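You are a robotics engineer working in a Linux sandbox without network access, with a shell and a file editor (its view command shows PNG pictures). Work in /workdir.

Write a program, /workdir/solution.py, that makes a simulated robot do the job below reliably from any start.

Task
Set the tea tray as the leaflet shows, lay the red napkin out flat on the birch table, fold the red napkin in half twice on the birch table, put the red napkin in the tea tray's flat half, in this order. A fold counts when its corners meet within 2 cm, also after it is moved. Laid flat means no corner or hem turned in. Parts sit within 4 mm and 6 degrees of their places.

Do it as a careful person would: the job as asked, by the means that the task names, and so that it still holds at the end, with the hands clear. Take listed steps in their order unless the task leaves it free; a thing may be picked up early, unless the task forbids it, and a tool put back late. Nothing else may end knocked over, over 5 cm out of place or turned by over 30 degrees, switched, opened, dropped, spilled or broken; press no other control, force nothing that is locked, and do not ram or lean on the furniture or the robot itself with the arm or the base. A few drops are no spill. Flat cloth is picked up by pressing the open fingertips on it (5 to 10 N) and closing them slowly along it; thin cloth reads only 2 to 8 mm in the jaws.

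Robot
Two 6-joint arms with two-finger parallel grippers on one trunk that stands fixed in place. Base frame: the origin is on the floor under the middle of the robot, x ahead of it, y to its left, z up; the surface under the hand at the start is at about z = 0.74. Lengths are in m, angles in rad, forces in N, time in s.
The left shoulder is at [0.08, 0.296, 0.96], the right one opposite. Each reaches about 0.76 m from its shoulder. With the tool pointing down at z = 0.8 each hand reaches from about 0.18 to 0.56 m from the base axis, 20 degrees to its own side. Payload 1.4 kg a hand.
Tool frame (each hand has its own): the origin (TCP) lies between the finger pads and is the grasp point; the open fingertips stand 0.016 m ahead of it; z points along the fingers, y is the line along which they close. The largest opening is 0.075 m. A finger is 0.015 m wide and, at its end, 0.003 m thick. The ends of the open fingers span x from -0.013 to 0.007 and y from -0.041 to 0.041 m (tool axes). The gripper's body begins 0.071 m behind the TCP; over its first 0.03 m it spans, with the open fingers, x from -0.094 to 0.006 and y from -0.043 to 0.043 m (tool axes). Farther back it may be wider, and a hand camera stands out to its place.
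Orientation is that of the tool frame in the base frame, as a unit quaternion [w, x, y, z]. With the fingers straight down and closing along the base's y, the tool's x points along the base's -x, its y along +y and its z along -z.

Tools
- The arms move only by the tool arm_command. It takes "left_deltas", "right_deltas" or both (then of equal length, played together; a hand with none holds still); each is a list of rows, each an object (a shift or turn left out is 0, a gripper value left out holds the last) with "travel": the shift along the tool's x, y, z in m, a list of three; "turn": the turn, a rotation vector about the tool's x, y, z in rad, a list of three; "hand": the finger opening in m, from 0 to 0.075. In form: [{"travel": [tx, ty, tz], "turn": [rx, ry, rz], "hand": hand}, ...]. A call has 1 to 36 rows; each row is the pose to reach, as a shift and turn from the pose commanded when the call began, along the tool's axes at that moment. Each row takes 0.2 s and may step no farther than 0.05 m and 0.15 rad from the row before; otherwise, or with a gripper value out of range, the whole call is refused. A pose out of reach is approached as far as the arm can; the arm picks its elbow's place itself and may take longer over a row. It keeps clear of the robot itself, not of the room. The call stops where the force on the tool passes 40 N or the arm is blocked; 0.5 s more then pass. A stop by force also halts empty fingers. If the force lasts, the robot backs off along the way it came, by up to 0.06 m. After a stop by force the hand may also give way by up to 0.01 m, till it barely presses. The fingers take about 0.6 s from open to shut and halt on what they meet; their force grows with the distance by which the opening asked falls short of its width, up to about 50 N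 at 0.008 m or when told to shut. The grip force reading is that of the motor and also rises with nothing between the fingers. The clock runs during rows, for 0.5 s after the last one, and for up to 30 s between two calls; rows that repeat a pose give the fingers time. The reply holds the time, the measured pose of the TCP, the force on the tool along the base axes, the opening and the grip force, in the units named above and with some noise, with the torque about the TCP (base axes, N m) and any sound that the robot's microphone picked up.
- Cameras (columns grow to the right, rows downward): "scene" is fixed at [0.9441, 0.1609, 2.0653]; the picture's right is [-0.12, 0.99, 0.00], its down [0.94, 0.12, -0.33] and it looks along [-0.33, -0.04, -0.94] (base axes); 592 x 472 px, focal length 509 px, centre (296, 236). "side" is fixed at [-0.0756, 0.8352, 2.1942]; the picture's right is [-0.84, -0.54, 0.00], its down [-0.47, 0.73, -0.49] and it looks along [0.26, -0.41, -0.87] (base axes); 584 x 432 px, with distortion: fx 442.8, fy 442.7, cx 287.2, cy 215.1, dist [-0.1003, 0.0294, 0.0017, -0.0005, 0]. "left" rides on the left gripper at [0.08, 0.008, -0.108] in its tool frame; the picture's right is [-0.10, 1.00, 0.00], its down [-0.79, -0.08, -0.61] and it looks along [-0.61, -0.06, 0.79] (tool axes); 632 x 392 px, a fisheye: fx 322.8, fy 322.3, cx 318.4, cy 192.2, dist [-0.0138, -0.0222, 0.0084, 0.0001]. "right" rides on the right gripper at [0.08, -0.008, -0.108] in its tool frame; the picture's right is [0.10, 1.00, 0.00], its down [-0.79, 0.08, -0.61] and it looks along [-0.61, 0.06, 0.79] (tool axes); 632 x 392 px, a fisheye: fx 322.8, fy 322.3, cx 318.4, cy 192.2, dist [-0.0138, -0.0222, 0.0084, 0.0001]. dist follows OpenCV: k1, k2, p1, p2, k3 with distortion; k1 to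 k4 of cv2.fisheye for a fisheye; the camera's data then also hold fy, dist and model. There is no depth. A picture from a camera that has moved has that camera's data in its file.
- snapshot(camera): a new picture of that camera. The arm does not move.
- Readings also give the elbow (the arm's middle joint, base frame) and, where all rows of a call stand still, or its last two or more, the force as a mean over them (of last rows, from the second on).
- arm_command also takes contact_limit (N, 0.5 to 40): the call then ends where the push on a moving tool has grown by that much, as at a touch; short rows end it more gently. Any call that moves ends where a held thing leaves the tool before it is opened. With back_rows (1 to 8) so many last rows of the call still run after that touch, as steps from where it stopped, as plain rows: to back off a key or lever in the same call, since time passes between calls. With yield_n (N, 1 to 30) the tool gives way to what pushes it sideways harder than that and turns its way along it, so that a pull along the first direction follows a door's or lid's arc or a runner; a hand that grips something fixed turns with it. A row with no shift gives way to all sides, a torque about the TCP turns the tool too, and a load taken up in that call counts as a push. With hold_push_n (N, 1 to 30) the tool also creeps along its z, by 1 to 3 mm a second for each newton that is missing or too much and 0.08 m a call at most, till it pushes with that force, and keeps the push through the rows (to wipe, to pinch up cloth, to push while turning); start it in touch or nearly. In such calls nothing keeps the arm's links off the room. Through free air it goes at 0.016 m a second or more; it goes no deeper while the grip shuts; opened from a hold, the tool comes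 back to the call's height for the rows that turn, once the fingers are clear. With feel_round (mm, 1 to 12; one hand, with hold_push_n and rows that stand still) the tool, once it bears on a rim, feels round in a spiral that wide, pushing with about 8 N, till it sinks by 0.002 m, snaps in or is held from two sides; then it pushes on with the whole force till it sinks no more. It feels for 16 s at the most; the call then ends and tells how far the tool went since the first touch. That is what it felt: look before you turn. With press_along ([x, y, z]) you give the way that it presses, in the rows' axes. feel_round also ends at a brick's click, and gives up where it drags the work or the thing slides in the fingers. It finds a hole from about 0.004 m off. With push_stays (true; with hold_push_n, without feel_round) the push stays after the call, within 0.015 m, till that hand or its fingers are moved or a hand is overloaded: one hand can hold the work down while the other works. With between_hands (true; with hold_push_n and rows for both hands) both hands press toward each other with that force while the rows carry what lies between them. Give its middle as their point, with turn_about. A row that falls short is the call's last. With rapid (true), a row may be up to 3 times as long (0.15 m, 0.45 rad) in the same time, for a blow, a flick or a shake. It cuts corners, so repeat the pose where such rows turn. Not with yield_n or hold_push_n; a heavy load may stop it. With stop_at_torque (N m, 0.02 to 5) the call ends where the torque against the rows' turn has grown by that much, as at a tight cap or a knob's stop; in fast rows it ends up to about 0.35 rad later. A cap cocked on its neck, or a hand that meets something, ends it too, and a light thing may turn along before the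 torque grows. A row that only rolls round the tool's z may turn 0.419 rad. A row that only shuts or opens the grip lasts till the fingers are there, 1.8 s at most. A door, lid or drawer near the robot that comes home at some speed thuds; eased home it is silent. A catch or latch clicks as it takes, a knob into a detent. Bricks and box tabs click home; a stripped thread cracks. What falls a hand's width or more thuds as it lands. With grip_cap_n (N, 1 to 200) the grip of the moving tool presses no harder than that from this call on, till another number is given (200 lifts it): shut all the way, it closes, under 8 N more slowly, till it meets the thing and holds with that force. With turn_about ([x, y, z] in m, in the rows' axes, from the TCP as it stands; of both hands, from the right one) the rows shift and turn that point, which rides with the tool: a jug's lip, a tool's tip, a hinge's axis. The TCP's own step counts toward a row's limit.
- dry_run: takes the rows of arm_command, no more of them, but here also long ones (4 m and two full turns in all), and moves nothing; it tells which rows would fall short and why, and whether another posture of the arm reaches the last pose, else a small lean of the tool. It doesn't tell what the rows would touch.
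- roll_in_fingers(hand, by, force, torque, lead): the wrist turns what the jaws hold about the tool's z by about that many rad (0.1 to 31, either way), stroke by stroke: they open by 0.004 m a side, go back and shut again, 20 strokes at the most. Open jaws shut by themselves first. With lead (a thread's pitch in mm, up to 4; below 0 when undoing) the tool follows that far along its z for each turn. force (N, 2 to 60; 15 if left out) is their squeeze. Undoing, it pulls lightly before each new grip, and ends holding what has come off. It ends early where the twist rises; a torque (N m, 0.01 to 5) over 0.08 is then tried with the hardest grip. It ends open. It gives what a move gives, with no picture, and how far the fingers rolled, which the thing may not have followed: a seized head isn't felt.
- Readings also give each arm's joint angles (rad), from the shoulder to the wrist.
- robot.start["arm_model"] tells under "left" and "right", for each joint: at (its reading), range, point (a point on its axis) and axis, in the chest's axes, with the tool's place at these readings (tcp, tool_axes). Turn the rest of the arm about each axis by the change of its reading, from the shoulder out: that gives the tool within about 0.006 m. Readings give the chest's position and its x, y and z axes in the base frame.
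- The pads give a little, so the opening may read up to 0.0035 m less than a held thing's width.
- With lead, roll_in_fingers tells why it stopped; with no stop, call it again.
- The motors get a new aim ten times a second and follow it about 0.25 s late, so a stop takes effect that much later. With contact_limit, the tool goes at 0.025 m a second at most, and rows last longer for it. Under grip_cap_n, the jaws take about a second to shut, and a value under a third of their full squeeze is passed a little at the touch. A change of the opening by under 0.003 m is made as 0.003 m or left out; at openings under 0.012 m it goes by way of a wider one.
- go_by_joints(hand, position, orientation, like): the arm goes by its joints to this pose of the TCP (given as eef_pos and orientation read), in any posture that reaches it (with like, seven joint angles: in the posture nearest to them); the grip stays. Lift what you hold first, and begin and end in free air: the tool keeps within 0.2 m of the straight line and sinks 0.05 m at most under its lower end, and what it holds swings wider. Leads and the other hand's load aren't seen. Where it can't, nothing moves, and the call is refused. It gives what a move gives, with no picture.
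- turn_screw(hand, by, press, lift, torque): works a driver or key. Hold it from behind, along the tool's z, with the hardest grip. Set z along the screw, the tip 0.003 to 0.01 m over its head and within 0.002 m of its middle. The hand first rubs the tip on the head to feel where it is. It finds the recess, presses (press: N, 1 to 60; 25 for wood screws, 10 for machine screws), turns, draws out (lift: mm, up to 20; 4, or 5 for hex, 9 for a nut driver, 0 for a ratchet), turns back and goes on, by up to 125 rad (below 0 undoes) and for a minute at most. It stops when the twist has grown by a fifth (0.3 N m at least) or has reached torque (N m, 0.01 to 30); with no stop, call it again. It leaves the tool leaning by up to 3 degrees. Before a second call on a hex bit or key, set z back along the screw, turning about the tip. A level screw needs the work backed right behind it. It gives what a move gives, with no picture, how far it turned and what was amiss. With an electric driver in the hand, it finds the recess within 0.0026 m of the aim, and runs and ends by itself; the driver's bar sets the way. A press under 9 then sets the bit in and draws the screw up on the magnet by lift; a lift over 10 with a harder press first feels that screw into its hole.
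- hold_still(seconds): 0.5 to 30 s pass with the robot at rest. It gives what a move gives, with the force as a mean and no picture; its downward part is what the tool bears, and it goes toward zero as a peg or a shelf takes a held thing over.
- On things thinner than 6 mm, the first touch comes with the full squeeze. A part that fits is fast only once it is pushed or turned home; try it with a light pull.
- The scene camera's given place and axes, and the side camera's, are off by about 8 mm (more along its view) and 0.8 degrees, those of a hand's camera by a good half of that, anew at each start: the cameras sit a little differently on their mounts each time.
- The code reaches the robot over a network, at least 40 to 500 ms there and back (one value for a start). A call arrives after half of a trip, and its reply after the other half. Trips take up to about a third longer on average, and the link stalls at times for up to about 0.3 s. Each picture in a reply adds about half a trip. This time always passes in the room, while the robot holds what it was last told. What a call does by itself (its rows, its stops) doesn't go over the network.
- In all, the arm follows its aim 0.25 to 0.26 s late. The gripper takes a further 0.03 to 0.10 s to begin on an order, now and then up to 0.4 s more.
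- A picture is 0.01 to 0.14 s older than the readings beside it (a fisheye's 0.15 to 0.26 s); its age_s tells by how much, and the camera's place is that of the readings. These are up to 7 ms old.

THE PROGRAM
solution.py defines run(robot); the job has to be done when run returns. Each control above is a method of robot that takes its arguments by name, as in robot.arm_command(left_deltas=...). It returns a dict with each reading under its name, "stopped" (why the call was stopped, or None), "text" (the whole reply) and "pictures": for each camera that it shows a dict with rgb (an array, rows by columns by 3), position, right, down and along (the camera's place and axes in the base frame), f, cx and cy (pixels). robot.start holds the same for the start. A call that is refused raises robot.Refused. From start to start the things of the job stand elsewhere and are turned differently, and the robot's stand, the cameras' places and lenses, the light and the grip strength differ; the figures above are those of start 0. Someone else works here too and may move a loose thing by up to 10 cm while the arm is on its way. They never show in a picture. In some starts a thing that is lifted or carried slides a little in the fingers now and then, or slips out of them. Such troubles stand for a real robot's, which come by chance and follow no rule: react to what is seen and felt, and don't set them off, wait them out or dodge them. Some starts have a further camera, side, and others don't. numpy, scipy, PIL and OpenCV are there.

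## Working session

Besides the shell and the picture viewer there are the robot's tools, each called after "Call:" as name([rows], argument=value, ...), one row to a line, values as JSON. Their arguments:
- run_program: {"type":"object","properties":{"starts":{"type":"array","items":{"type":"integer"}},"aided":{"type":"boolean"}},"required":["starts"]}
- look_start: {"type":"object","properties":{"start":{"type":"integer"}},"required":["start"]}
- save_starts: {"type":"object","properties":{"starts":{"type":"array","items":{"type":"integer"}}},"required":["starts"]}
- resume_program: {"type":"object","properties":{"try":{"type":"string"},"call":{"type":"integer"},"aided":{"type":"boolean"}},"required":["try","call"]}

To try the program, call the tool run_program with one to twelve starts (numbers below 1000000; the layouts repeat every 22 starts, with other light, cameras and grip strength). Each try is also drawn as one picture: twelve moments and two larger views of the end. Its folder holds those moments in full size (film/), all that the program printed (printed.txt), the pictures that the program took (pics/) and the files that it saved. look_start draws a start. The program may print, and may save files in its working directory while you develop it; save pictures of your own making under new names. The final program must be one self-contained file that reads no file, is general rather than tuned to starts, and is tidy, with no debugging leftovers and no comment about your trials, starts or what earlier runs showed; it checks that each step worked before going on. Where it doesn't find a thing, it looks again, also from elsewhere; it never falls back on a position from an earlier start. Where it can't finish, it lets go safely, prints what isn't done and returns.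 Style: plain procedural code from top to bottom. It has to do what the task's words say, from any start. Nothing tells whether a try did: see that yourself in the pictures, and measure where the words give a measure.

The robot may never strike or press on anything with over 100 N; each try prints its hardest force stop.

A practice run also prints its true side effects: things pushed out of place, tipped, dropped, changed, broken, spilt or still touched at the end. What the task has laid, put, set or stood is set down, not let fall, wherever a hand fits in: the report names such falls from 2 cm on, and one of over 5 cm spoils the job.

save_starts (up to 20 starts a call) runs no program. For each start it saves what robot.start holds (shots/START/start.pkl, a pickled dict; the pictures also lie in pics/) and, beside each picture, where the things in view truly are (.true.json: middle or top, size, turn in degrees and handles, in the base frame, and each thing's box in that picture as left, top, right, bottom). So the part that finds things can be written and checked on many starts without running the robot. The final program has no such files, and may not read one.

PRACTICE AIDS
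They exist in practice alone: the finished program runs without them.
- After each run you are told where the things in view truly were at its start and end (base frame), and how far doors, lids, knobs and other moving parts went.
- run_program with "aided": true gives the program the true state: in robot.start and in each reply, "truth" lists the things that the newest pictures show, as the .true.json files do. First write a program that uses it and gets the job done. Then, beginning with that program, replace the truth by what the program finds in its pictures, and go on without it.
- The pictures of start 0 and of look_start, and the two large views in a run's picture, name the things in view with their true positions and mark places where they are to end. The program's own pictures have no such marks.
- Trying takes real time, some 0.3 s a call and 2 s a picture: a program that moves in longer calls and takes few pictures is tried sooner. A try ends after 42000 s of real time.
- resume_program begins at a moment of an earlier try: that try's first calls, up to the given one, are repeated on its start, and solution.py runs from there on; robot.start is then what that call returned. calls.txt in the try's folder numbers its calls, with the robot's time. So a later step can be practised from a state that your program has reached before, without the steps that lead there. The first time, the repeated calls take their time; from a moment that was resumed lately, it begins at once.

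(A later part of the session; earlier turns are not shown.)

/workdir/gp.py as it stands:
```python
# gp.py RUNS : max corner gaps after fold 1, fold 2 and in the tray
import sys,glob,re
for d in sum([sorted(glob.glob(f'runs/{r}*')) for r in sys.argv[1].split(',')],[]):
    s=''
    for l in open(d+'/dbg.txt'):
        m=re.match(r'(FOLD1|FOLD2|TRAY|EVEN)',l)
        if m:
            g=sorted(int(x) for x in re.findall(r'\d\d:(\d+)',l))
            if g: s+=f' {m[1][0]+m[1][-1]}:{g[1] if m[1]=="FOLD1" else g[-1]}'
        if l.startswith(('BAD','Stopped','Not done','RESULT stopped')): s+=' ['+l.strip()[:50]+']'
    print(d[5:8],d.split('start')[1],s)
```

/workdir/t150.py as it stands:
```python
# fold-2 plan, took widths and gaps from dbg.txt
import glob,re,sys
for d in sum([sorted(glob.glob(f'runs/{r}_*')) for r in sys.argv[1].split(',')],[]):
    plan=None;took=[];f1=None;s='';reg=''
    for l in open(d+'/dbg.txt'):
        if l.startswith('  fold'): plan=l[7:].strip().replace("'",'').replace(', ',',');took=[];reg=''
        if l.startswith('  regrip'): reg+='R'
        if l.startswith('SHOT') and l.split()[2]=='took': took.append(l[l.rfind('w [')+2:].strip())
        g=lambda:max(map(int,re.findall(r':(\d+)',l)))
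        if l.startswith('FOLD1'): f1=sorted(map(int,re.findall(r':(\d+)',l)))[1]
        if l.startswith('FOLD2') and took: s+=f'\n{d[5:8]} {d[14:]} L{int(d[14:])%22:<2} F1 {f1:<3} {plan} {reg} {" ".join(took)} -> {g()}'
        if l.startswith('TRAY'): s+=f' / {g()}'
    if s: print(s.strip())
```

Call:
run_program(starts=[462,463,464,465,466,467,468,469,470,471,472,473], aided=true)

```text
start 462: the program ran to its end; ended at 1002 s after 732 calls; force stops 0; side effects: none; picture: runs/145_start462/film.png
truly, at the start (base frame, m): wooden tea tray middle [0.516, 0.351, 0.751], turned -86.0 degrees; tea cup middle [0.338, 0.543, 0.784], turned 59.0 degrees; mint tea tin middle [0.294, 0.283, 0.778], turned -112.0 degrees; sugar pot middle [0.341, 0.213, 0.77], turned 107.0 degrees; tea infuser middle [0.315, 0.46, 0.775], turned -90.0 degrees; cup lid middle [0.315, 0.37, 0.763], turned -90.0 degrees; sugar pot lid middle [0.285, 0.121, 0.757], turned -139.0 degrees; red napkin middle [0.42, -0.223, 0.756], its own corners [[0.445, -0.117, 0.765], [0.452, -0.228, 0.741], [0.47, -0.364, 0.75], [0.321, -0.165, 0.741]], 35% lying open; birch table top [0.63, 0.17, 0.74], turned -90.0 degrees; tea tray's flat half top [0.522, 0.274, 0.745], turned -86.0 degrees; drying board middle [0.315, 0.34, 0.744], turned -90.0 degrees
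truly, at the end (base frame, m): wooden tea tray middle [0.516, 0.353, 0.751], turned -86.0 degrees; tea cup middle [0.456, 0.452, 0.781], turned 39.0 degrees; mint tea tin middle [0.559, 0.495, 0.775], turned -28.0 degrees; sugar pot middle [0.563, 0.418, 0.767], turned 135.0 degrees; tea infuser middle [0.455, 0.452, 0.8], turned -102.0 degrees; cup lid middle [0.454, 0.452, 0.835], turned -85.0 degrees; sugar pot lid middle [0.563, 0.419, 0.791], turned -62.0 degrees; red napkin middle [0.516, 0.277, 0.747], its own corners [[0.444, 0.202, 0.746], [0.449, 0.207, 0.757], [0.438, 0.206, 0.747], [0.438, 0.204, 0.746]], 26% lying open; birch table top [0.63, 0.17, 0.74], turned -90.0 degrees; tea tray's flat half top [0.522, 0.276, 0.745], turned -86.0 degrees; moisture meter middle [0.25, -0.617, 0.91], turned 90.0 degrees; copper watering jug middle [0.038, -0.681, 0.962], turned -70.0 degrees; drying board middle [0.315, 0.34, 0.744], turned -90.0 degrees; seedling tray middle [0.52, -0.66, 0.934], turned 90.0 degrees; soaking bowl middle [-0.17, -0.63, 0.928], turned 90.0 degrees

start 463: the program ran to its end; ended at 1112 s after 764 calls; force stops 0; side effects: none; picture: runs/145_start463/film.png
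truly, at the start (base frame, m): wooden tea tray middle [0.598, 0.327, 0.751], turned -90.0 degrees; tea cup middle [0.407, 0.533, 0.784], turned 14.0 degrees; mint tea tin middle [0.441, 0.246, 0.778], turned -9.0 degrees; sugar pot middle [0.429, 0.168, 0.77], turned 73.0 degrees; tea infuser middle [0.415, 0.41, 0.775], turned -90.0 degrees; cup lid middle [0.415, 0.32, 0.763], turned -90.0 degrees; sugar pot lid middle [0.392, 0.089, 0.757], turned -18.0 degrees; red napkin middle [0.475, -0.276, 0.756], its own corners [[0.496, -0.176, 0.761], [0.502, -0.27, 0.741], [0.552, -0.415, 0.761], [0.412, -0.248, 0.741]], 36% lying open; birch table top [0.73, 0.12, 0.74], turned -90.0 degrees; tea tray's flat half top [0.598, 0.251, 0.745], turned -90.0 degrees; drying board middle [0.415, 0.29, 0.744], turned -90.0 degrees
truly, at the end (base frame, m): wooden tea tray middle [0.598, 0.328, 0.751], turned -90.0 degrees; tea cup middle [0.544, 0.431, 0.781], turned -5.0 degrees; mint tea tin middle [0.651, 0.469, 0.775], turned 15.0 degrees; sugar pot middle [0.649, 0.388, 0.767], turned 102.0 degrees; tea infuser middle [0.545, 0.431, 0.8], turned -92.0 degrees; cup lid middle [0.545, 0.431, 0.835], turned -79.0 degrees; sugar pot lid middle [0.649, 0.388, 0.791], turned 25.0 degrees; red napkin middle [0.61, 0.256, 0.749], its own corners [[0.558, 0.165, 0.746], [0.56, 0.177, 0.752], [0.553, 0.175, 0.747], [0.552, 0.165, 0.746]], 27% lying open; birch table top [0.73, 0.12, 0.74], turned -90.0 degrees; tea tray's flat half top [0.598, 0.251, 0.745], turned -90.0 degrees; moisture meter middle [0.35, -0.667, 0.91], turned 90.0 degrees; copper watering jug middle [0.138, -0.731, 0.962], turned -70.0 degrees; drying board middle [0.415, 0.29, 0.744], turned -90.0 degrees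; soaking bowl middle [-0.07, -0.68, 0.928], turned 90.0 degrees; seed jar lid middle [0.01, -0.85, 0.984], turned 90.0 degrees; seed jar middle [0.01, -0.85, 0.944], turned 90.0 degrees

start 464: the program ran to its end; ended at 1904 s after 1002 calls; force stops 0; side effects: none; picture: runs/145_start464/film.png
truly, at the start (base frame, m): wooden tea tray middle [0.506, 0.338, 0.751], turned -89.0 degrees; tea cup middle [0.294, 0.544, 0.784], turned 162.0 degrees; mint tea tin middle [0.306, 0.262, 0.778], turned -24.0 degrees; sugar pot middle [0.303, 0.187, 0.77], turned -136.0 degrees; tea infuser middle [0.293, 0.449, 0.775], turned -5.0 degrees; cup lid middle [0.281, 0.362, 0.763], turned 121.0 degrees; sugar pot lid middle [0.277, 0.111, 0.757], turned 56.0 degrees; red napkin middle [0.441, -0.239, 0.758], its own corners [[0.493, -0.146, 0.749], [0.486, -0.255, 0.741], [0.436, -0.402, 0.741], [0.358, -0.151, 0.741]], 37% lying open; birch table top [0.63, 0.17, 0.74], turned -90.0 degrees; tea tray's flat half top [0.508, 0.262, 0.745], turned -89.0 degrees; drying board middle [0.315, 0.34, 0.744], turned -90.0 degrees
truly, at the end (base frame, m): wooden tea tray middle [0.506, 0.338, 0.751], turned -89.0 degrees; tea cup middle [0.451, 0.441, 0.781], turned 136.0 degrees; mint tea tin middle [0.556, 0.479, 0.775], turned 34.0 degrees; sugar pot middle [0.558, 0.399, 0.767], turned -74.0 degrees; tea infuser middle [0.451, 0.441, 0.8], turned -33.0 degrees; cup lid middle [0.449, 0.44, 0.835], turned 80.0 degrees; sugar pot lid middle [0.558, 0.399, 0.791], turned 118.0 degrees; red napkin middle [0.521, 0.26, 0.747], its own corners [[0.447, 0.186, 0.748], [0.445, 0.185, 0.747], [0.45, 0.182, 0.746], [0.452, 0.183, 0.752]], 26%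 lying open; birch table top [0.63, 0.17, 0.74], turned -90.0 degrees; tea tray's flat half top [0.508, 0.262, 0.745], turned -89.0 degrees; moisture meter middle [0.25, -0.617, 0.91], turned 90.0 degrees; copper watering jug middle [0.038, -0.681, 0.962], turned -70.0 degrees; drying board middle [0.315, 0.34, 0.744], turned -90.0 degrees; seedling tray middle [0.52, -0.66, 0.934], turned 90.0 degrees; soaking bowl middle [-0.17, -0.63, 0.928], turned 90.0 degrees

start 465: the program ran to its end; ended at 944 s after 680 calls; force stops 0; side effects: none; picture: runs/145_start465/film.png
truly, at the start (base frame, m): wooden tea tray middle [0.51, 0.28, 0.751], turned -90.0 degrees; tea cup middle [0.337, 0.496, 0.784], turned 13.0 degrees; mint tea tin middle [0.315, 0.234, 0.778], turned -90.0 degrees; sugar pot middle [0.315, 0.154, 0.77], turned -90.0 degrees; tea infuser middle [0.315, 0.41, 0.775], turned -90.0 degrees; cup lid middle [0.35, 0.333, 0.763], turned 3.0 degrees; sugar pot lid middle [0.315, 0.077, 0.757], turned -90.0 degrees; red napkin middle [0.444, -0.316, 0.758], its own corners [[0.508, -0.225, 0.765], [0.483, -0.339, 0.741], [0.423, -0.467, 0.741], [0.383, -0.219, 0.741]], 35% lying open; birch table top [0.63, 0.12, 0.74], turned -90.0 degrees; tea tray's flat half top [0.51, 0.204, 0.745], turned -90.0 degrees; drying board middle [0.315, 0.29, 0.744], turned -90.0 degrees
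truly, at the end (base frame, m): wooden tea tray middle [0.51, 0.28, 0.751], turned -90.0 degrees; tea cup middle [0.456, 0.385, 0.781], turned -11.0 degrees; mint tea tin middle [0.563, 0.419, 0.775], turned -33.0 degrees; sugar pot middle [0.561, 0.34, 0.767], turned -42.0 degrees; tea infuser middle [0.456, 0.384, 0.8], turned -102.0 degrees; cup lid middle [0.455, 0.384, 0.835], turned 8.0 degrees; sugar pot lid middle [0.562, 0.339, 0.791], turned -46.0 degrees; red napkin middle [0.518, 0.2, 0.748], its own corners [[0.464, 0.109, 0.746], [0.463, 0.122, 0.755], [0.449, 0.119, 0.747], [0.451, 0.114, 0.746]], 26% lying open; birch table top [0.63, 0.12, 0.74], turned -90.0 degrees; tea tray's flat half top [0.51, 0.203, 0.745], turned -90.0 degrees; moisture meter middle [0.25, -0.667, 0.91], turned 90.0 degrees; copper watering jug middle [0.038, -0.731, 0.962], turned -70.0 degrees; drying board middle [0.315, 0.29, 0.744], turned -90.0 degrees; seedling tray middle [0.52, -0.71, 0.934], turned 90.0 degrees

start 466: the program ran to its end; ended at 1395 s after 893 calls; force stops 0; side effects: none; picture: runs/145_start466/film.png
truly, at the start (base frame, m): wooden tea tray middle [0.618, 0.302, 0.751], turned -90.0 degrees; tea cup middle [0.437, 0.5, 0.784], turned 177.0 degrees; mint tea tin middle [0.363, 0.216, 0.776], turned -172.0 degrees; sugar pot middle [0.448, 0.142, 0.77], turned 151.0 degrees; tea infuser middle [0.427, 0.395, 0.775], turned 178.0 degrees; cup lid middle [0.415, 0.32, 0.763], turned -90.0 degrees; sugar pot lid middle [0.39, 0.051, 0.757], turned -122.0 degrees; red napkin middle [0.54, -0.257, 0.759], its own corners [[0.582, -0.157, 0.756], [0.591, -0.281, 0.741], [0.547, -0.413, 0.741], [0.438, -0.173, 0.741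]], 37% lying open; birch table top [0.73, 0.12, 0.74], turned -90.0 degrees; tea tray's flat half top [0.618, 0.226, 0.745], turned -90.0 degrees; drying board middle [0.415, 0.29, 0.744], turned -90.0 degrees
truly, at the end (base frame, m): wooden tea tray middle [0.619, 0.302, 0.751], turned -90.0 degrees; tea cup middle [0.566, 0.405, 0.781], turned 158.0 degrees; mint tea tin middle [0.672, 0.442, 0.775], turned -111.0 degrees; sugar pot middle [0.672, 0.363, 0.767], turned 178.0 degrees; tea infuser middle [0.566, 0.405, 0.8], turned 175.0 degrees; cup lid middle [0.565, 0.404, 0.835], turned -82.0 degrees; sugar pot lid middle [0.672, 0.363, 0.791], turned -79.0 degrees; red napkin middle [0.635, 0.227, 0.751], its own corners [[0.581, 0.133, 0.746], [0.564, 0.175, 0.753], [0.552, 0.165, 0.746], [0.578, 0.133, 0.746]], 27% lying open; birch table top [0.73, 0.12, 0.74], turned -90.0 degrees; tea tray's flat half top [0.619, 0.226, 0.745], turned -90.0 degrees; moisture meter middle [0.35, -0.667, 0.91], turned 90.0 degrees; copper watering jug middle [0.138, -0.731, 0.962], turned -70.0 degrees; drying board middle [0.415, 0.29, 0.744], turned -90.0 degrees; soaking bowl middle [-0.07, -0.68, 0.928], turned 90.0 degrees; seed jar lid middle [0.01, -0.85, 0.984], turned 90.0 degrees; seed jar middle [0.01, -0.85, 0.944], turned 90.0 degrees

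start 467: the program ran to its end; ended at 1064 s after 705 calls; force stops 0; side effects: none; picture: runs/145_start467/film.png
truly, at the start (base frame, m): wooden tea tray middle [0.61, 0.28, 0.751], turned -90.0 degrees; tea cup middle [0.445, 0.522, 0.784], turned 81.0 degrees; mint tea tin middle [0.431, 0.219, 0.778], turned 89.0 degrees; sugar pot middle [0.395, 0.136, 0.77], turned -2.0 degrees; tea infuser middle [0.454, 0.409, 0.775], turned -5.0 degrees; cup lid middle [0.415, 0.32, 0.763], turned -90.0 degrees; sugar pot lid middle [0.399, 0.028, 0.753], turned -24.0 degrees; red napkin middle [0.483, -0.246, 0.756], its own corners [[0.554, -0.147, 0.747], [0.507, -0.269, 0.74], [0.499, -0.416, 0.741], [0.391, -0.176, 0.741]], 38% lying open; birch table top [0.73, 0.12, 0.74], turned -90.0 degrees; tea tray's flat half top [0.61, 0.204, 0.745], turned -90.0 degrees; drying board middle [0.415, 0.29, 0.744], turned -90.0 degrees
truly, at the end (base frame, m): wooden tea tray middle [0.61, 0.28, 0.751], turned -90.0 degrees; tea cup middle [0.557, 0.384, 0.781], turned 60.0 degrees; mint tea tin middle [0.663, 0.421, 0.775], turned 112.0 degrees; sugar pot middle [0.662, 0.341, 0.767], turned 28.0 degrees; tea infuser middle [0.558, 0.383, 0.8], turned -11.0 degrees; cup lid middle [0.558, 0.383, 0.835], turned -84.0 degrees; sugar pot lid middle [0.663, 0.342, 0.791], turned 62.0 degrees; red napkin middle [0.614, 0.212, 0.749], its own corners [[0.548, 0.13, 0.746], [0.566, 0.132, 0.752], [0.545, 0.133, 0.747], [0.544, 0.132, 0.746]], 26% lying open; birch table top [0.73, 0.12, 0.74], turned -90.0 degrees; tea tray's flat half top [0.61, 0.204, 0.745], turned -90.0 degrees; moisture meter middle [0.35, -0.667, 0.91], turned 90.0 degrees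; copper watering jug middle [0.138, -0.731, 0.962], turned -70.0 degrees; drying board middle [0.415, 0.29, 0.744], turned -90.0 degrees; soaking bowl middle [-0.07, -0.68, 0.928], turned 90.0 degrees; seed jar lid middle [0.01, -0.85, 0.984], turned 90.0 degrees; seed jar middle [0.01, -0.85, 0.944], turned 90.0 degrees

start 468: the program ran to its end; ended at 3322 s after 1937 calls; force stops 0; side effects: none; picture: runs/145_start468/film.png
truly, at the start (base frame, m): wooden tea tray middle [0.61, 0.33, 0.751], turned -90.0 degrees; tea cup middle [0.418, 0.569, 0.784], turned 83.0 degrees; mint tea tin middle [0.469, 0.303, 0.775], turned 174.0 degrees; sugar pot middle [0.415, 0.204, 0.77], turned -90.0 degrees; tea infuser middle [0.383, 0.462, 0.775], turned -169.0 degrees; cup lid middle [0.362, 0.288, 0.76], turned -29.0 degrees; sugar pot lid middle [0.367, 0.085, 0.754], turned -91.0 degrees; red napkin middle [0.483, -0.253, 0.759], its own corners [[0.546, -0.15, 0.754], [0.513, -0.265, 0.741], [0.499, -0.401, 0.766], [0.389, -0.182, 0.741]], 32% lying open; birch table top [0.73, 0.17, 0.74], turned -90.0 degrees; tea tray's flat half top [0.61, 0.254, 0.745], turned -90.0 degrees; drying board middle [0.415, 0.34, 0.744], turned -90.0 degrees
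truly, at the end (base frame, m): wooden tea tray middle [0.61, 0.331, 0.751], turned -90.0 degrees; tea cup middle [0.557, 0.435, 0.781], turned 60.0 degrees; mint tea tin middle [0.663, 0.471, 0.775], turned -171.0 degrees; sugar pot middle [0.661, 0.394, 0.767], turned -72.0 degrees; tea infuser middle [0.557, 0.435, 0.8], turned 179.0 degrees; cup lid middle [0.558, 0.435, 0.835], turned 19.0 degrees; sugar pot lid middle [0.66, 0.394, 0.791], turned 45.0 degrees; red napkin middle [0.619, 0.257, 0.748], its own corners [[0.549, 0.181, 0.746], [0.551, 0.181, 0.753], [0.545, 0.18, 0.748], [0.546, 0.185, 0.747]], 27% lying open; birch table top [0.73, 0.17, 0.74], turned -90.0 degrees; tea tray's flat half top [0.61, 0.255, 0.745], turned -90.0 degrees; moisture meter middle [0.35, -0.617, 0.91], turned 90.0 degrees; copper watering jug middle [0.138, -0.681, 0.962], turned -70.0 degrees; drying board middle [0.416, 0.34, 0.744], turned -90.0 degrees; soaking bowl middle [-0.07, -0.63, 0.928], turned 90.0 degrees; seed jar lid middle [0.01, -0.8, 0.984], turned 90.0 degrees; seed jar middle [0.01, -0.8, 0.944], turned 90.0 degrees

start 469: the program ran to its end; ended at 1558 s after 997 calls; force stops 0; side effects: none; picture: runs/145_start469/film.png
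truly, at the start (base frame, m): wooden tea tray middle [0.664, 0.275, 0.751], turned -96.0 degrees; tea cup middle [0.444, 0.467, 0.784], turned -176.0 degrees; mint tea tin middle [0.41, 0.175, 0.775], turned -36.0 degrees; sugar pot middle [0.465, 0.104, 0.77], turned -90.0 degrees; tea infuser middle [0.406, 0.366, 0.771], turned 122.0 degrees; cup lid middle [0.468, 0.256, 0.763], turned -102.0 degrees; sugar pot lid middle [0.448, -0.021, 0.754], turned 94.0 degrees; red napkin middle [0.521, -0.326, 0.76], its own corners [[0.564, -0.22, 0.749], [0.545, -0.319, 0.741], [0.542, -0.467, 0.778], [0.465, -0.266, 0.741]], 32% lying open; birch table top [0.78, 0.07, 0.74], turned -90.0 degrees; tea tray's flat half top [0.656, 0.199, 0.745], turned -96.0 degrees; drying board middle [0.465, 0.24, 0.744], turned -90.0 degrees
truly, at the end (base frame, m): wooden tea tray middle [0.664, 0.275, 0.751], turned -96.0 degrees; tea cup middle [0.623, 0.383, 0.781], turned 168.0 degrees; mint tea tin middle [0.73, 0.408, 0.775], turned 40.0 degrees; sugar pot middle [0.722, 0.33, 0.767], turned -61.0 degrees; tea infuser middle [0.623, 0.383, 0.8], turned 121.0 degrees; cup lid middle [0.622, 0.383, 0.835], turned -87.0 degrees; sugar pot lid middle [0.722, 0.33, 0.791], turned -180.0 degrees; red napkin middle [0.562, -0.329, 0.745], its own corners [[0.707, -0.292, 0.741], [0.447, -0.449, 0.765], [0.579, -0.501, 0.741], [0.582, -0.27, 0.741]], 50% lying open; birch table top [0.78, 0.07, 0.74], turned -90.0 degrees; tea tray's flat half top [0.656, 0.199, 0.745], turned -96.0 degrees; moisture meter middle [0.4, -0.717, 0.91], turned 90.0 degrees; copper watering jug middle [0.188, -0.781, 0.962], turned -70.0 degrees; soaking bowl middle [-0.02, -0.73, 0.928], turned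 90.0 degrees; drying board middle [0.465, 0.24, 0.744], turned -90.0 degrees

start 470: the program ran to its end; ended at 1382 s after 938 calls; force stops 0; side effects: desk napkin on the floor; picture: runs/145_start470/film.png
truly, at the start (base frame, m): wooden tea tray middle [0.56, 0.23, 0.751], turned -90.0 degrees; tea cup middle [0.343, 0.505, 0.781], turned -78.0 degrees; mint tea tin middle [0.381, 0.192, 0.778], turned 75.0 degrees; sugar pot middle [0.308, 0.122, 0.766], turned 0.0 degrees; tea infuser middle [0.395, 0.366, 0.775], turned -42.0 degrees; cup lid middle [0.365, 0.27, 0.763], turned -90.0 degrees; sugar pot lid middle [0.365, 0.027, 0.757], turned -90.0 degrees; red napkin middle [0.475, -0.334, 0.758], its own corners [[0.541, -0.241, 0.759], [0.506, -0.34, 0.74], [0.489, -0.467, 0.741], [0.382, -0.24, 0.741]], 34% lying open; birch table top [0.68, 0.07, 0.74], turned -90.0 degrees; tea tray's flat half top [0.56, 0.154, 0.745], turned -90.0 degrees; drying board middle [0.365, 0.24, 0.744], turned -90.0 degrees
truly, at the end (base frame, m): wooden tea tray middle [0.56, 0.23, 0.751], turned -90.0 degrees; tea cup middle [0.508, 0.334, 0.781], turned -93.0 degrees; mint tea tin middle [0.613, 0.37, 0.775], turned 102.0 degrees; sugar pot middle [0.613, 0.291, 0.767], turned 64.0 degrees; tea infuser middle [0.508, 0.334, 0.8], turned -50.0 degrees; cup lid middle [0.508, 0.334, 0.835], turned -80.0 degrees; sugar pot lid middle [0.612, 0.291, 0.791], turned -50.0 degrees; red napkin middle [0.26, -0.369, 0.015], its own corners [[0.106, -0.391, 0.007], [0.281, -0.273, 0.012], [0.37, -0.253, 0.001], [0.214, -0.34, 0.006]], 28% lying open; birch table top [0.68, 0.07, 0.74], turned -90.0 degrees; tea tray's flat half top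 [0.56, 0.154, 0.745], turned -90.0 degrees; moisture meter middle [0.3, -0.717, 0.91], turned 90.0 degrees; copper watering jug middle [0.088, -0.781, 0.962], turned -70.0 degrees; drying board middle [0.365, 0.24, 0.744], turned -90.0 degrees

start 471: the program ran to its end; ended at 1051 s after 712 calls; force stops 0; side effects: none; picture: runs/145_start471/film.png
truly, at the start (base frame, m): wooden tea tray middle [0.502, 0.376, 0.751], turned -91.0 degrees; tea cup middle [0.284, 0.558, 0.784], turned 169.0 degrees; mint tea tin middle [0.285, 0.292, 0.778], turned 147.0 degrees; sugar pot middle [0.276, 0.215, 0.77], turned 24.0 degrees; tea infuser middle [0.315, 0.46, 0.775], turned -90.0 degrees; cup lid middle [0.266, 0.382, 0.761], turned -172.0 degrees; sugar pot lid middle [0.315, 0.127, 0.757], turned -90.0 degrees; red napkin middle [0.469, -0.254, 0.758], its own corners [[0.477, -0.165, 0.764], [0.503, -0.249, 0.741], [0.53, -0.391, 0.741], [0.34, -0.208, 0.741]], 36% lying open; birch table top [0.63, 0.17, 0.74], turned -90.0 degrees; tea tray's flat half top [0.501, 0.3, 0.745], turned -91.0 degrees; drying board middle [0.315, 0.34, 0.744], turned -90.0 degrees
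truly, at the end (base frame, m): wooden tea tray middle [0.502, 0.376, 0.751], turned -91.0 degrees; tea cup middle [0.451, 0.48, 0.781], turned 129.0 degrees; mint tea tin middle [0.558, 0.516, 0.775], turned -128.0 degrees; sugar pot middle [0.557, 0.435, 0.767], turned 102.0 degrees; tea infuser middle [0.452, 0.48, 0.8], turned -97.0 degrees; cup lid middle [0.452, 0.48, 0.835], turned 160.0 degrees; sugar pot lid middle [0.557, 0.436, 0.791], turned -50.0 degrees; red napkin middle [0.515, 0.294, 0.748], its own corners [[0.444, 0.215, 0.746], [0.453, 0.219, 0.754], [0.443, 0.216, 0.747], [0.441, 0.217, 0.746]], 26% lying open; birch table top [0.63, 0.17, 0.74], turned -90.0 degrees; tea tray's flat half top [0.501, 0.3, 0.745], turned -91.0 degrees; moisture meter middle [0.25, -0.617, 0.91], turned 90.0 degrees; copper watering jug middle [0.038, -0.681, 0.962], turned -70.0 degrees; drying board middle [0.315, 0.34, 0.744], turned -90.0 degrees; seedling tray middle [0.52, -0.66, 0.934], turned 90.0 degrees; soaking bowl middle [-0.17, -0.63, 0.928], turned 90.0 degrees; seed jar lid middle [-0.09, -0.8, 0.984], turned 90.0 degrees

start 472: the program ran to its end; ended at 2268 s after 1454 calls; force stops 0; side effects: desk napkin on the floor; picture: runs/145_start472/film.png
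truly, at the start (base frame, m): wooden tea tray middle [0.51, 0.38, 0.751], turned -90.0 degrees; tea cup middle [0.261, 0.623, 0.781], turned 161.0 degrees; mint tea tin middle [0.265, 0.33, 0.776], turned 120.0 degrees; sugar pot middle [0.368, 0.233, 0.767], turned -83.0 degrees; tea infuser middle [0.371, 0.626, 0.772], turned -72.0 degrees; cup lid middle [0.267, 0.42, 0.761], turned 122.0 degrees; sugar pot lid middle [0.294, 0.174, 0.757], turned -114.0 degrees; red napkin middle [0.37, -0.21, 0.757], its own corners [[0.397, -0.118, 0.757], [0.402, -0.218, 0.741], [0.412, -0.364, 0.741], [0.248, -0.178, 0.741]], 37% lying open; birch table top [0.63, 0.22, 0.74], turned -90.0 degrees; tea tray's flat half top [0.51, 0.304, 0.745], turned -90.0 degrees; drying board middle [0.315, 0.39, 0.744], turned -90.0 degrees
truly, at the end (base frame, m): wooden tea tray middle [0.51, 0.38, 0.751], turned -90.0 degrees; tea cup middle [0.457, 0.483, 0.781], turned 40.0 degrees; mint tea tin middle [0.562, 0.52, 0.775], turned 138.0 degrees; sugar pot middle [0.562, 0.44, 0.767], turned -54.0 degrees; tea infuser middle [0.456, 0.482, 0.8], turned -95.0 degrees; cup lid middle [0.456, 0.482, 0.835], turned 97.0 degrees; sugar pot lid middle [0.561, 0.439, 0.791], turned -41.0 degrees; red napkin middle [0.241, -0.092, 0.031], its own corners [[0.228, -0.234, 0.015], [0.258, -0.08, 0.042], [0.216, 0.108, 0.047], [0.247, -0.088, 0.001]], 29% lying open; birch table top [0.63, 0.22, 0.74], turned -90.0 degrees; tea tray's flat half top [0.51, 0.303, 0.745], turned -90.0 degrees; moisture meter middle [0.25, -0.567, 0.91], turned 90.0 degrees; copper watering jug middle [0.038, -0.631, 0.962], turned -70.0 degrees; drying board middle [0.315, 0.39, 0.744], turned -90.0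 degrees; seedling tray middle [0.52, -0.61, 0.934], turned 90.0 degrees; soaking bowl middle [-0.17, -0.58, 0.928], turned 90.0 degrees; seed jar lid middle [-0.09, -0.75, 0.984], turned 90.0 degrees

start 473: the program ran to its end; ended at 1717 s after 964 calls; force stops 0; side effects: none; picture: runs/145_start473/film.png
truly, at the start (base frame, m): wooden tea tray middle [0.612, 0.294, 0.751], turned -97.0 degrees; tea cup middle [0.397, 0.529, 0.784], turned -122.0 degrees; mint tea tin middle [0.415, 0.234, 0.778], turned -90.0 degrees; sugar pot middle [0.365, 0.141, 0.768], turned -121.0 degrees; tea infuser middle [0.385, 0.414, 0.775], turned -2.0 degrees; cup lid middle [0.425, 0.322, 0.763], turned 83.0 degrees; sugar pot lid middle [0.361, 0.062, 0.753], turned 37.0 degrees; red napkin middle [0.515, -0.267, 0.757], its own corners [[0.525, -0.187, 0.763], [0.565, -0.271, 0.741], [0.558, -0.402, 0.741], [0.401, -0.204, 0.741]], 37% lying open; birch table top [0.73, 0.12, 0.74], turned -90.0 degrees; tea tray's flat half top [0.603, 0.218, 0.745], turned -97.0 degrees; drying board middle [0.415, 0.29, 0.744], turned -90.0 degrees
truly, at the end (base frame, m): wooden tea tray middle [0.611, 0.298, 0.751], turned -98.0 degrees; tea cup middle [0.575, 0.408, 0.781], turned -145.0 degrees; mint tea tin middle [0.683, 0.429, 0.775], turned -70.0 degrees; sugar pot middle [0.672, 0.351, 0.767], turned -48.0 degrees; tea infuser middle [0.574, 0.408, 0.8], turned -10.0 degrees; cup lid middle [0.574, 0.408, 0.835], turned 89.0 degrees; sugar pot lid middle [0.672, 0.351, 0.791], turned 78.0 degrees; red napkin middle [0.513, -0.283, 0.741], its own corners [[0.685, -0.286, 0.741], [0.394, -0.405, 0.748], [0.386, -0.4, 0.741], [0.681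, -0.291, 0.741]], 51% lying open; birch table top [0.73, 0.12, 0.74], turned -90.0 degrees; tea tray's flat half top [0.6, 0.222, 0.745], turned -98.0 degrees; moisture meter middle [0.35, -0.667, 0.91], turned 90.0 degrees; copper watering jug middle [0.138, -0.731, 0.962], turned -70.0 degrees; drying board middle [0.415, 0.29, 0.744], turned -90.0 degrees; soaking bowl middle [-0.07, -0.68, 0.928], turned 90.0 degrees
```

```bash
cd /workdir && cp -r src src_bak24 2>/dev/null; ls runs | tail -14; for d in runs/145_start*; do echo "== $d $(grep -c . $d/dbg.txt) $(tail -1 $d/calls.txt | cut -c1-40)"; grep -n "Traceback" $d/dbg.txt | head -2; done
```

```text
144_start460
144_start461
145_start462
145_start463
145_start464
145_start465
145_start466
145_start467
145_start468
145_start469
145_start470
145_start471
145_start472
145_start473
== runs/145_start462 418 732 1001.8 s snapshot
== runs/145_start463 451 764 1111.7 s snapshot
== runs/145_start464 519 1002 1903.6 s snapshot
== runs/145_start465 384 680 944.2 s snapshot
== runs/145_start466 519 893 1395.1 s arm_command
512:Traceback (most recent call last):
== runs/145_start467 408 705 1063.9 s snapshot
== runs/145_start468 966 1937 3321.7 s snapshot
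== runs/145_start469 671 997 1557.8 s arm_command
658:Traceback (most recent call last):
== runs/145_start470 515 938 1382.0 s arm_command
499:Traceback (most recent call last):
== runs/145_start471 411 712 1051.2 s snapshot
== runs/145_start472 748 1454 2267.9 s arm_command
732:Traceback (most recent call last):
== runs/145_start473 693 964 1716.7 s arm_command
680:Traceback (most recent call last):
```

```bash
cd /workdir && python3 gp.py 145 2>&1 | cut -c1-400 | head -60; cat src/z_run.py
```

```text
145 462  F1:13 F2:16 TY:15
145 463  F1:6 F2:10 TY:15
145 464  F1:24 F2:121 [BAD second fold] F1:6 F2:10 TY:8
145 465  F1:13 F2:19 TY:18
145 466  F1:15 F2:19 TY:45 [Stopped: the napkin came unfolded on its way to th]
145 467  F1:8 F2:7 TY:22
145 468  F1:18 F2:315 F2:315 F2:315 F2:315 F2:315 [BAD second fold] F1:21 [BAD first fold] F1:8 F2:10 TY:8
145 469  F1:20 F2:36 [BAD second fold] [Stopped: the napkin could not be laid flat. Not do]
145 470  F1:7 F2:131 [BAD second fold] [Stopped: the napkin is nowhere to be seen on the t]
145 471  F1:12 F2:15 TY:14
145 472  F1:6 F2:307 [BAD second fold] [Stopped: the napkin is nowhere to be seen on the t]
145 473  F1:12 F2:317 F2:317 F2:317 F2:317 F2:317 [BAD second fold] [Stopped: the napkin could not be laid flat. Not do]


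# ---------------------------------------------------------------- the job

STEPS = ("set the tea tray", "lay the napkin flat", "fold it in half", "fold it in half again", "put it in the tray")


def is_folded(outline, folds, short, long, bent):
    """Whether an outline is that of the napkin after so many folds: four sides, none too `short`, `long` or `bent`."""
    corners = four_corners(outline)
    spare = np.sort(np.linalg.norm(sides_of(corners), axis=1)) - np.array([0.5, 0.5, 1 / folds, 1 / folds]) * SIDE
    return -short < spare.min() and spare.max() < long and np.abs(beyond(corners, outline)).max() < bent


def is_in_tray(w, outline):
    ahead, aside = turned(outline - w["places"]["tray"][:2], -w["places"]["tray"][2]).T
    return max(np.abs(ahead).max() - TRAY_INSIDE[0], aside.max() - INSERT_EDGE, -aside.min() - TRAY_INSIDE[1]) < 0.012


def open_half(w, red, outline):
    """Lay the halved napkin out again by the corners of its top layer. False if they couldn't be taken."""
    near, far = np.roll(four_corners(outline), -creased_side(w, outline), 0)[2:]
    along, best = unit(far - near), (-1.5, None)
    for inset, askew in product((0.045, 0.07, 0.095), np.array([-45, 0, 45, 90]) * DEG):
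        spots = np.array([near + 0.045 * along, far - inset * along]) + 0.04 * turned(along, np.pi / 2)
        mark, routes = plan_lay(w, spots, [bearing(along) + askew] * 2)
        best = max(best, (mark - 8 * inset, routes), key=lambda plan: plan[0])
    print("  open", round(best[0], 2), best[1] and describe(best[1]))  #DBG
    return bool(best[1]) and lay_by_hem(w, red, best[1])


def open_again(w, red, outline):
    """Undo folds that came out badly, by the top layer on the side away from the last crease."""
    for tries in range(4):
        area, middle = area_of(outline) / SIDE ** 2, outline.mean(0)
        if area > 0.65 or area > 0.4 and tries < 2 and open_half(w, red, outline):
            return
        corner = outline[np.argmax(unit(outline - middle) @ turned(w["trail"], np.pi / 4))]
        if (area <= 0.4 or tries > 1) and shake_out(w, red, (middle + corner) / 2):
            return
        red, outline = see_folded(w)


def fold_once(w):
    """Lay the napkin flat and fold it in half. Returns its map and its outline."""
    for leeway in np.linspace(1, 2, 5):
        w["steps done"] = 1
        red, outline = lay_flat(w)
        w["steps done"] = 2
        if first_fold(w, red, outline):
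            red, outline = see_folded(w)
            tell(w, "fold1", outline)  #DBG
            if is_folded(outline, 1, 0.028 * leeway, 0.02 * leeway, 0.0115 * leeway):
                w["steps done"] = 3
                return red, outline
            print("BAD first fold")  #DBG
            open_again(w, red, outline)
    raise RuntimeError("the napkin could not be folded in half")


def fold_again(w, red, outline):
    """Fold the halved napkin across. Returns its map and its outline."""
    inset = HEM_INSET
    for _ in range(5):
        inset += 0.004 * second_fold(w, red, outline, inset)
        red, outline = see_folded(w)
        tell(w, "fold2", outline)  #DBG
        if not is_folded(outline, 1, 0.04, 0.02, 0.02):
            break
    return red, outline


def fold_twice(w):
    """Lay the napkin flat and fold it in half twice."""
    for last in (False, False, True):
        red, outline = fold_again(w, *fold_once(w))
        if is_folded(outline, 2, 0.025, 0.02, 0.016):
            w["steps done"] = 4
            return
        print("BAD second fold")  #DBG
        if not last:
            open_again(w, red, outline)
    raise RuntimeError("the napkin could not be folded a second time")


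def check_tray(w):
    """Look at the tray again, and at the uppermost parts in it."""
    place, share = search_tray(take(w, w["fixed"][0]), w["places"]["tray"])
    print("  tray", place - w["places"]["tray"], share)  #DBG
    if share > 0.5 and np.linalg.norm(place - w["places"]["tray"]) > 0.015:
        move_tray(w, place)
    covered = [part.get("on") for part in PARTS.values()]
    doubtful = [name for name in PARTS if name not in covered]
    for target in calibration_poses(w)["left"][4:]:
        if doubtful and travel(w, "left", target):
            view, parts = look(w, "left"), w["parts"]
            doubtful = [name for name in doubtful if not see_seated(dict(w, parts=dict(parts)), view, name)]
    park(w)
    if doubtful:
        print("Not done: the " + " and the ".join(doubtful) + " no longer seem to sit right in the tray.")


def put_in_tray(w):
    red, outline = see_folded(w)
    for _ in range(4):
        draw_into_tray(w, red, outline)
        red, outline = see_folded(w)
        tell(w, "tray", outline)  #DBG
        if not is_folded(outline, 2, 0.06, 0.04, 0.03):
            raise RuntimeError("the napkin came unfolded on its way to the tray")
        if is_in_tray(w, outline):
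            return
    raise RuntimeError("the napkin could not be brought into the tray's flat half")


def empty_hands(w):
    """Set down whatever the hands hold, and take them out of the way."""
    settle(w)
    for hand in HANDS:
        if hand in w["held"]:
            put_aside(w, hand)
        elif has_cloth(w, hand):
            here = aim(w, hand)
            move(w, hand, shifted(here, (TABLE_Z + 0.02 - tip_of(here)[2]) * UP), speed=0.05, contact_limit=8)
            withdraw(w, [hand])
    park(w)


def run(robot):
    w = make_world(robot)
    try:
        set_tray(w, calibrate(w))
        fold_twice(w)
        check_tray(w)
        put_in_tray(w)
    except Exception as trouble:
        traceback.print_exc(file=sys.stdout)  #DBG
        print(f"Stopped: {trouble}. Not done: {', '.join(STEPS[w['steps done']:])}.")
        try:
            empty_hands(w)
        except robot.Refused as refusal:
            print(f"The hands could not be taken out of the way: {refusal}")
```

```bash
cd /workdir && python3 t150.py 145 2>&1 | cut -c1-260 | head -50; python3 t150.py 144 2>&1 | cut -c1-260 | head -30
```

```text
145 462 L0  F1 13  0.27 {l: [(-60,40),(-90,41)],r: [(-240,40),(90,24)]}  [21, 28] -> 16 / 15
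145 463 L1  F1 6   0.16 {l: [(-60,40),(-90,41)],r: [(-240,35),(90,20)]}  [19, 24] -> 10 / 15
145 464 L2  F1 24  0.22 {l: [(-62,44),(-90,45)],r: [(-62,35),(-90,20)]}  [22, 67] -> 121
145 464 L2  F1 6   0.06 {l: [(-61,48),(-90,49)],r: [(-61,30),(-90,16)]}  [20, 31] -> 10 / 8
145 465 L3  F1 13  0.38 {l: [(-61,40),(-90,41)],r: [(-241,40),(90,24)]}  [20, 25] -> 19 / 18
145 466 L4  F1 15  0.34 {l: [(-59,44),(-90,45)],r: [(-239,35),(90,20)]}  [20, 35] -> 19 / 45
145 467 L5  F1 8   0.38 {l: [(-59,44),(-90,45)],r: [(-239,35),(90,20)]}  [21, 31] -> 7 / 22
145 468 L6  F1 8   -0.01 {l: [(-76,40),(-90,41)],r: [(-76,40),(-90,24)]}  [21, 30] -> 10 / 8
145 469 L7  F1 20  -0.19 {l: [(-74,40),(-75,41)],r: [(-254,40),(-255,24)]}  [18, 26] -> 36
145 470 L8  F1 7   -0.43 {l: [(-45,44),(-90,45)],r: [(-45,25),(-90,19)]}  [22, 90] [22, 77] -> 131
145 471 L9  F1 12  0.05 {l: [(-59,40),(-90,41)],r: [(-239,35),(90,20)]}  [21, 26] -> 15 / 14
145 472 L10 F1 6   -0.1 {l: [(-60,44),(-90,45)],r: [(-240,30),(90,16)]}  [22, 0] [22, 8] [22, 0] -> 307
144 441 L1  F1 5   -0.08 {l: [(-60,48),(-90,49)],r: [(-240,25),(90,12)]}  [22, 26] -> 7 / 14
144 442 L2  F1 13  -0.08 {l: [(-59,40),(-90,41)],r: [(-239,35),(90,20)]}  [22, 27] -> 10 / 13
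144 443 L3  F1 8   -0.64 {l: [(-46,40),(-90,41)],r: [(-226,25),(90,19)]}  [20, 46] -> 9 / 26
144 447 L7  F1 14  -1.04 {l: [(-58,48),(-75,49)],r: [(-238,25),(-255,12)]}  [20, 27] -> 27 / 23
144 453 L13 F1 14  -0.03 {l: [(-46,48),(-90,49)],r: [(-46,30),(-90,16)]}  [20, 32] -> 13 / 13
144 455 L15 F1 10  -0.64 {l: [(-46,48),(-90,49)],r: [(-46,20),(-90,15)]}  [22, 61] [22, 65] -> 28 / 28
144 459 L19 F1 8   0.4 {l: [(-61,44),(-90,45)],r: [(-241,35),(90,20)]}  [23, 39] -> 11 / 14
144 460 L20 F1 5   0.48 {l: [(-74,40),(-90,41)],r: [(-254,40),(90,24)]}  [22, 32] -> 22 / 17
```

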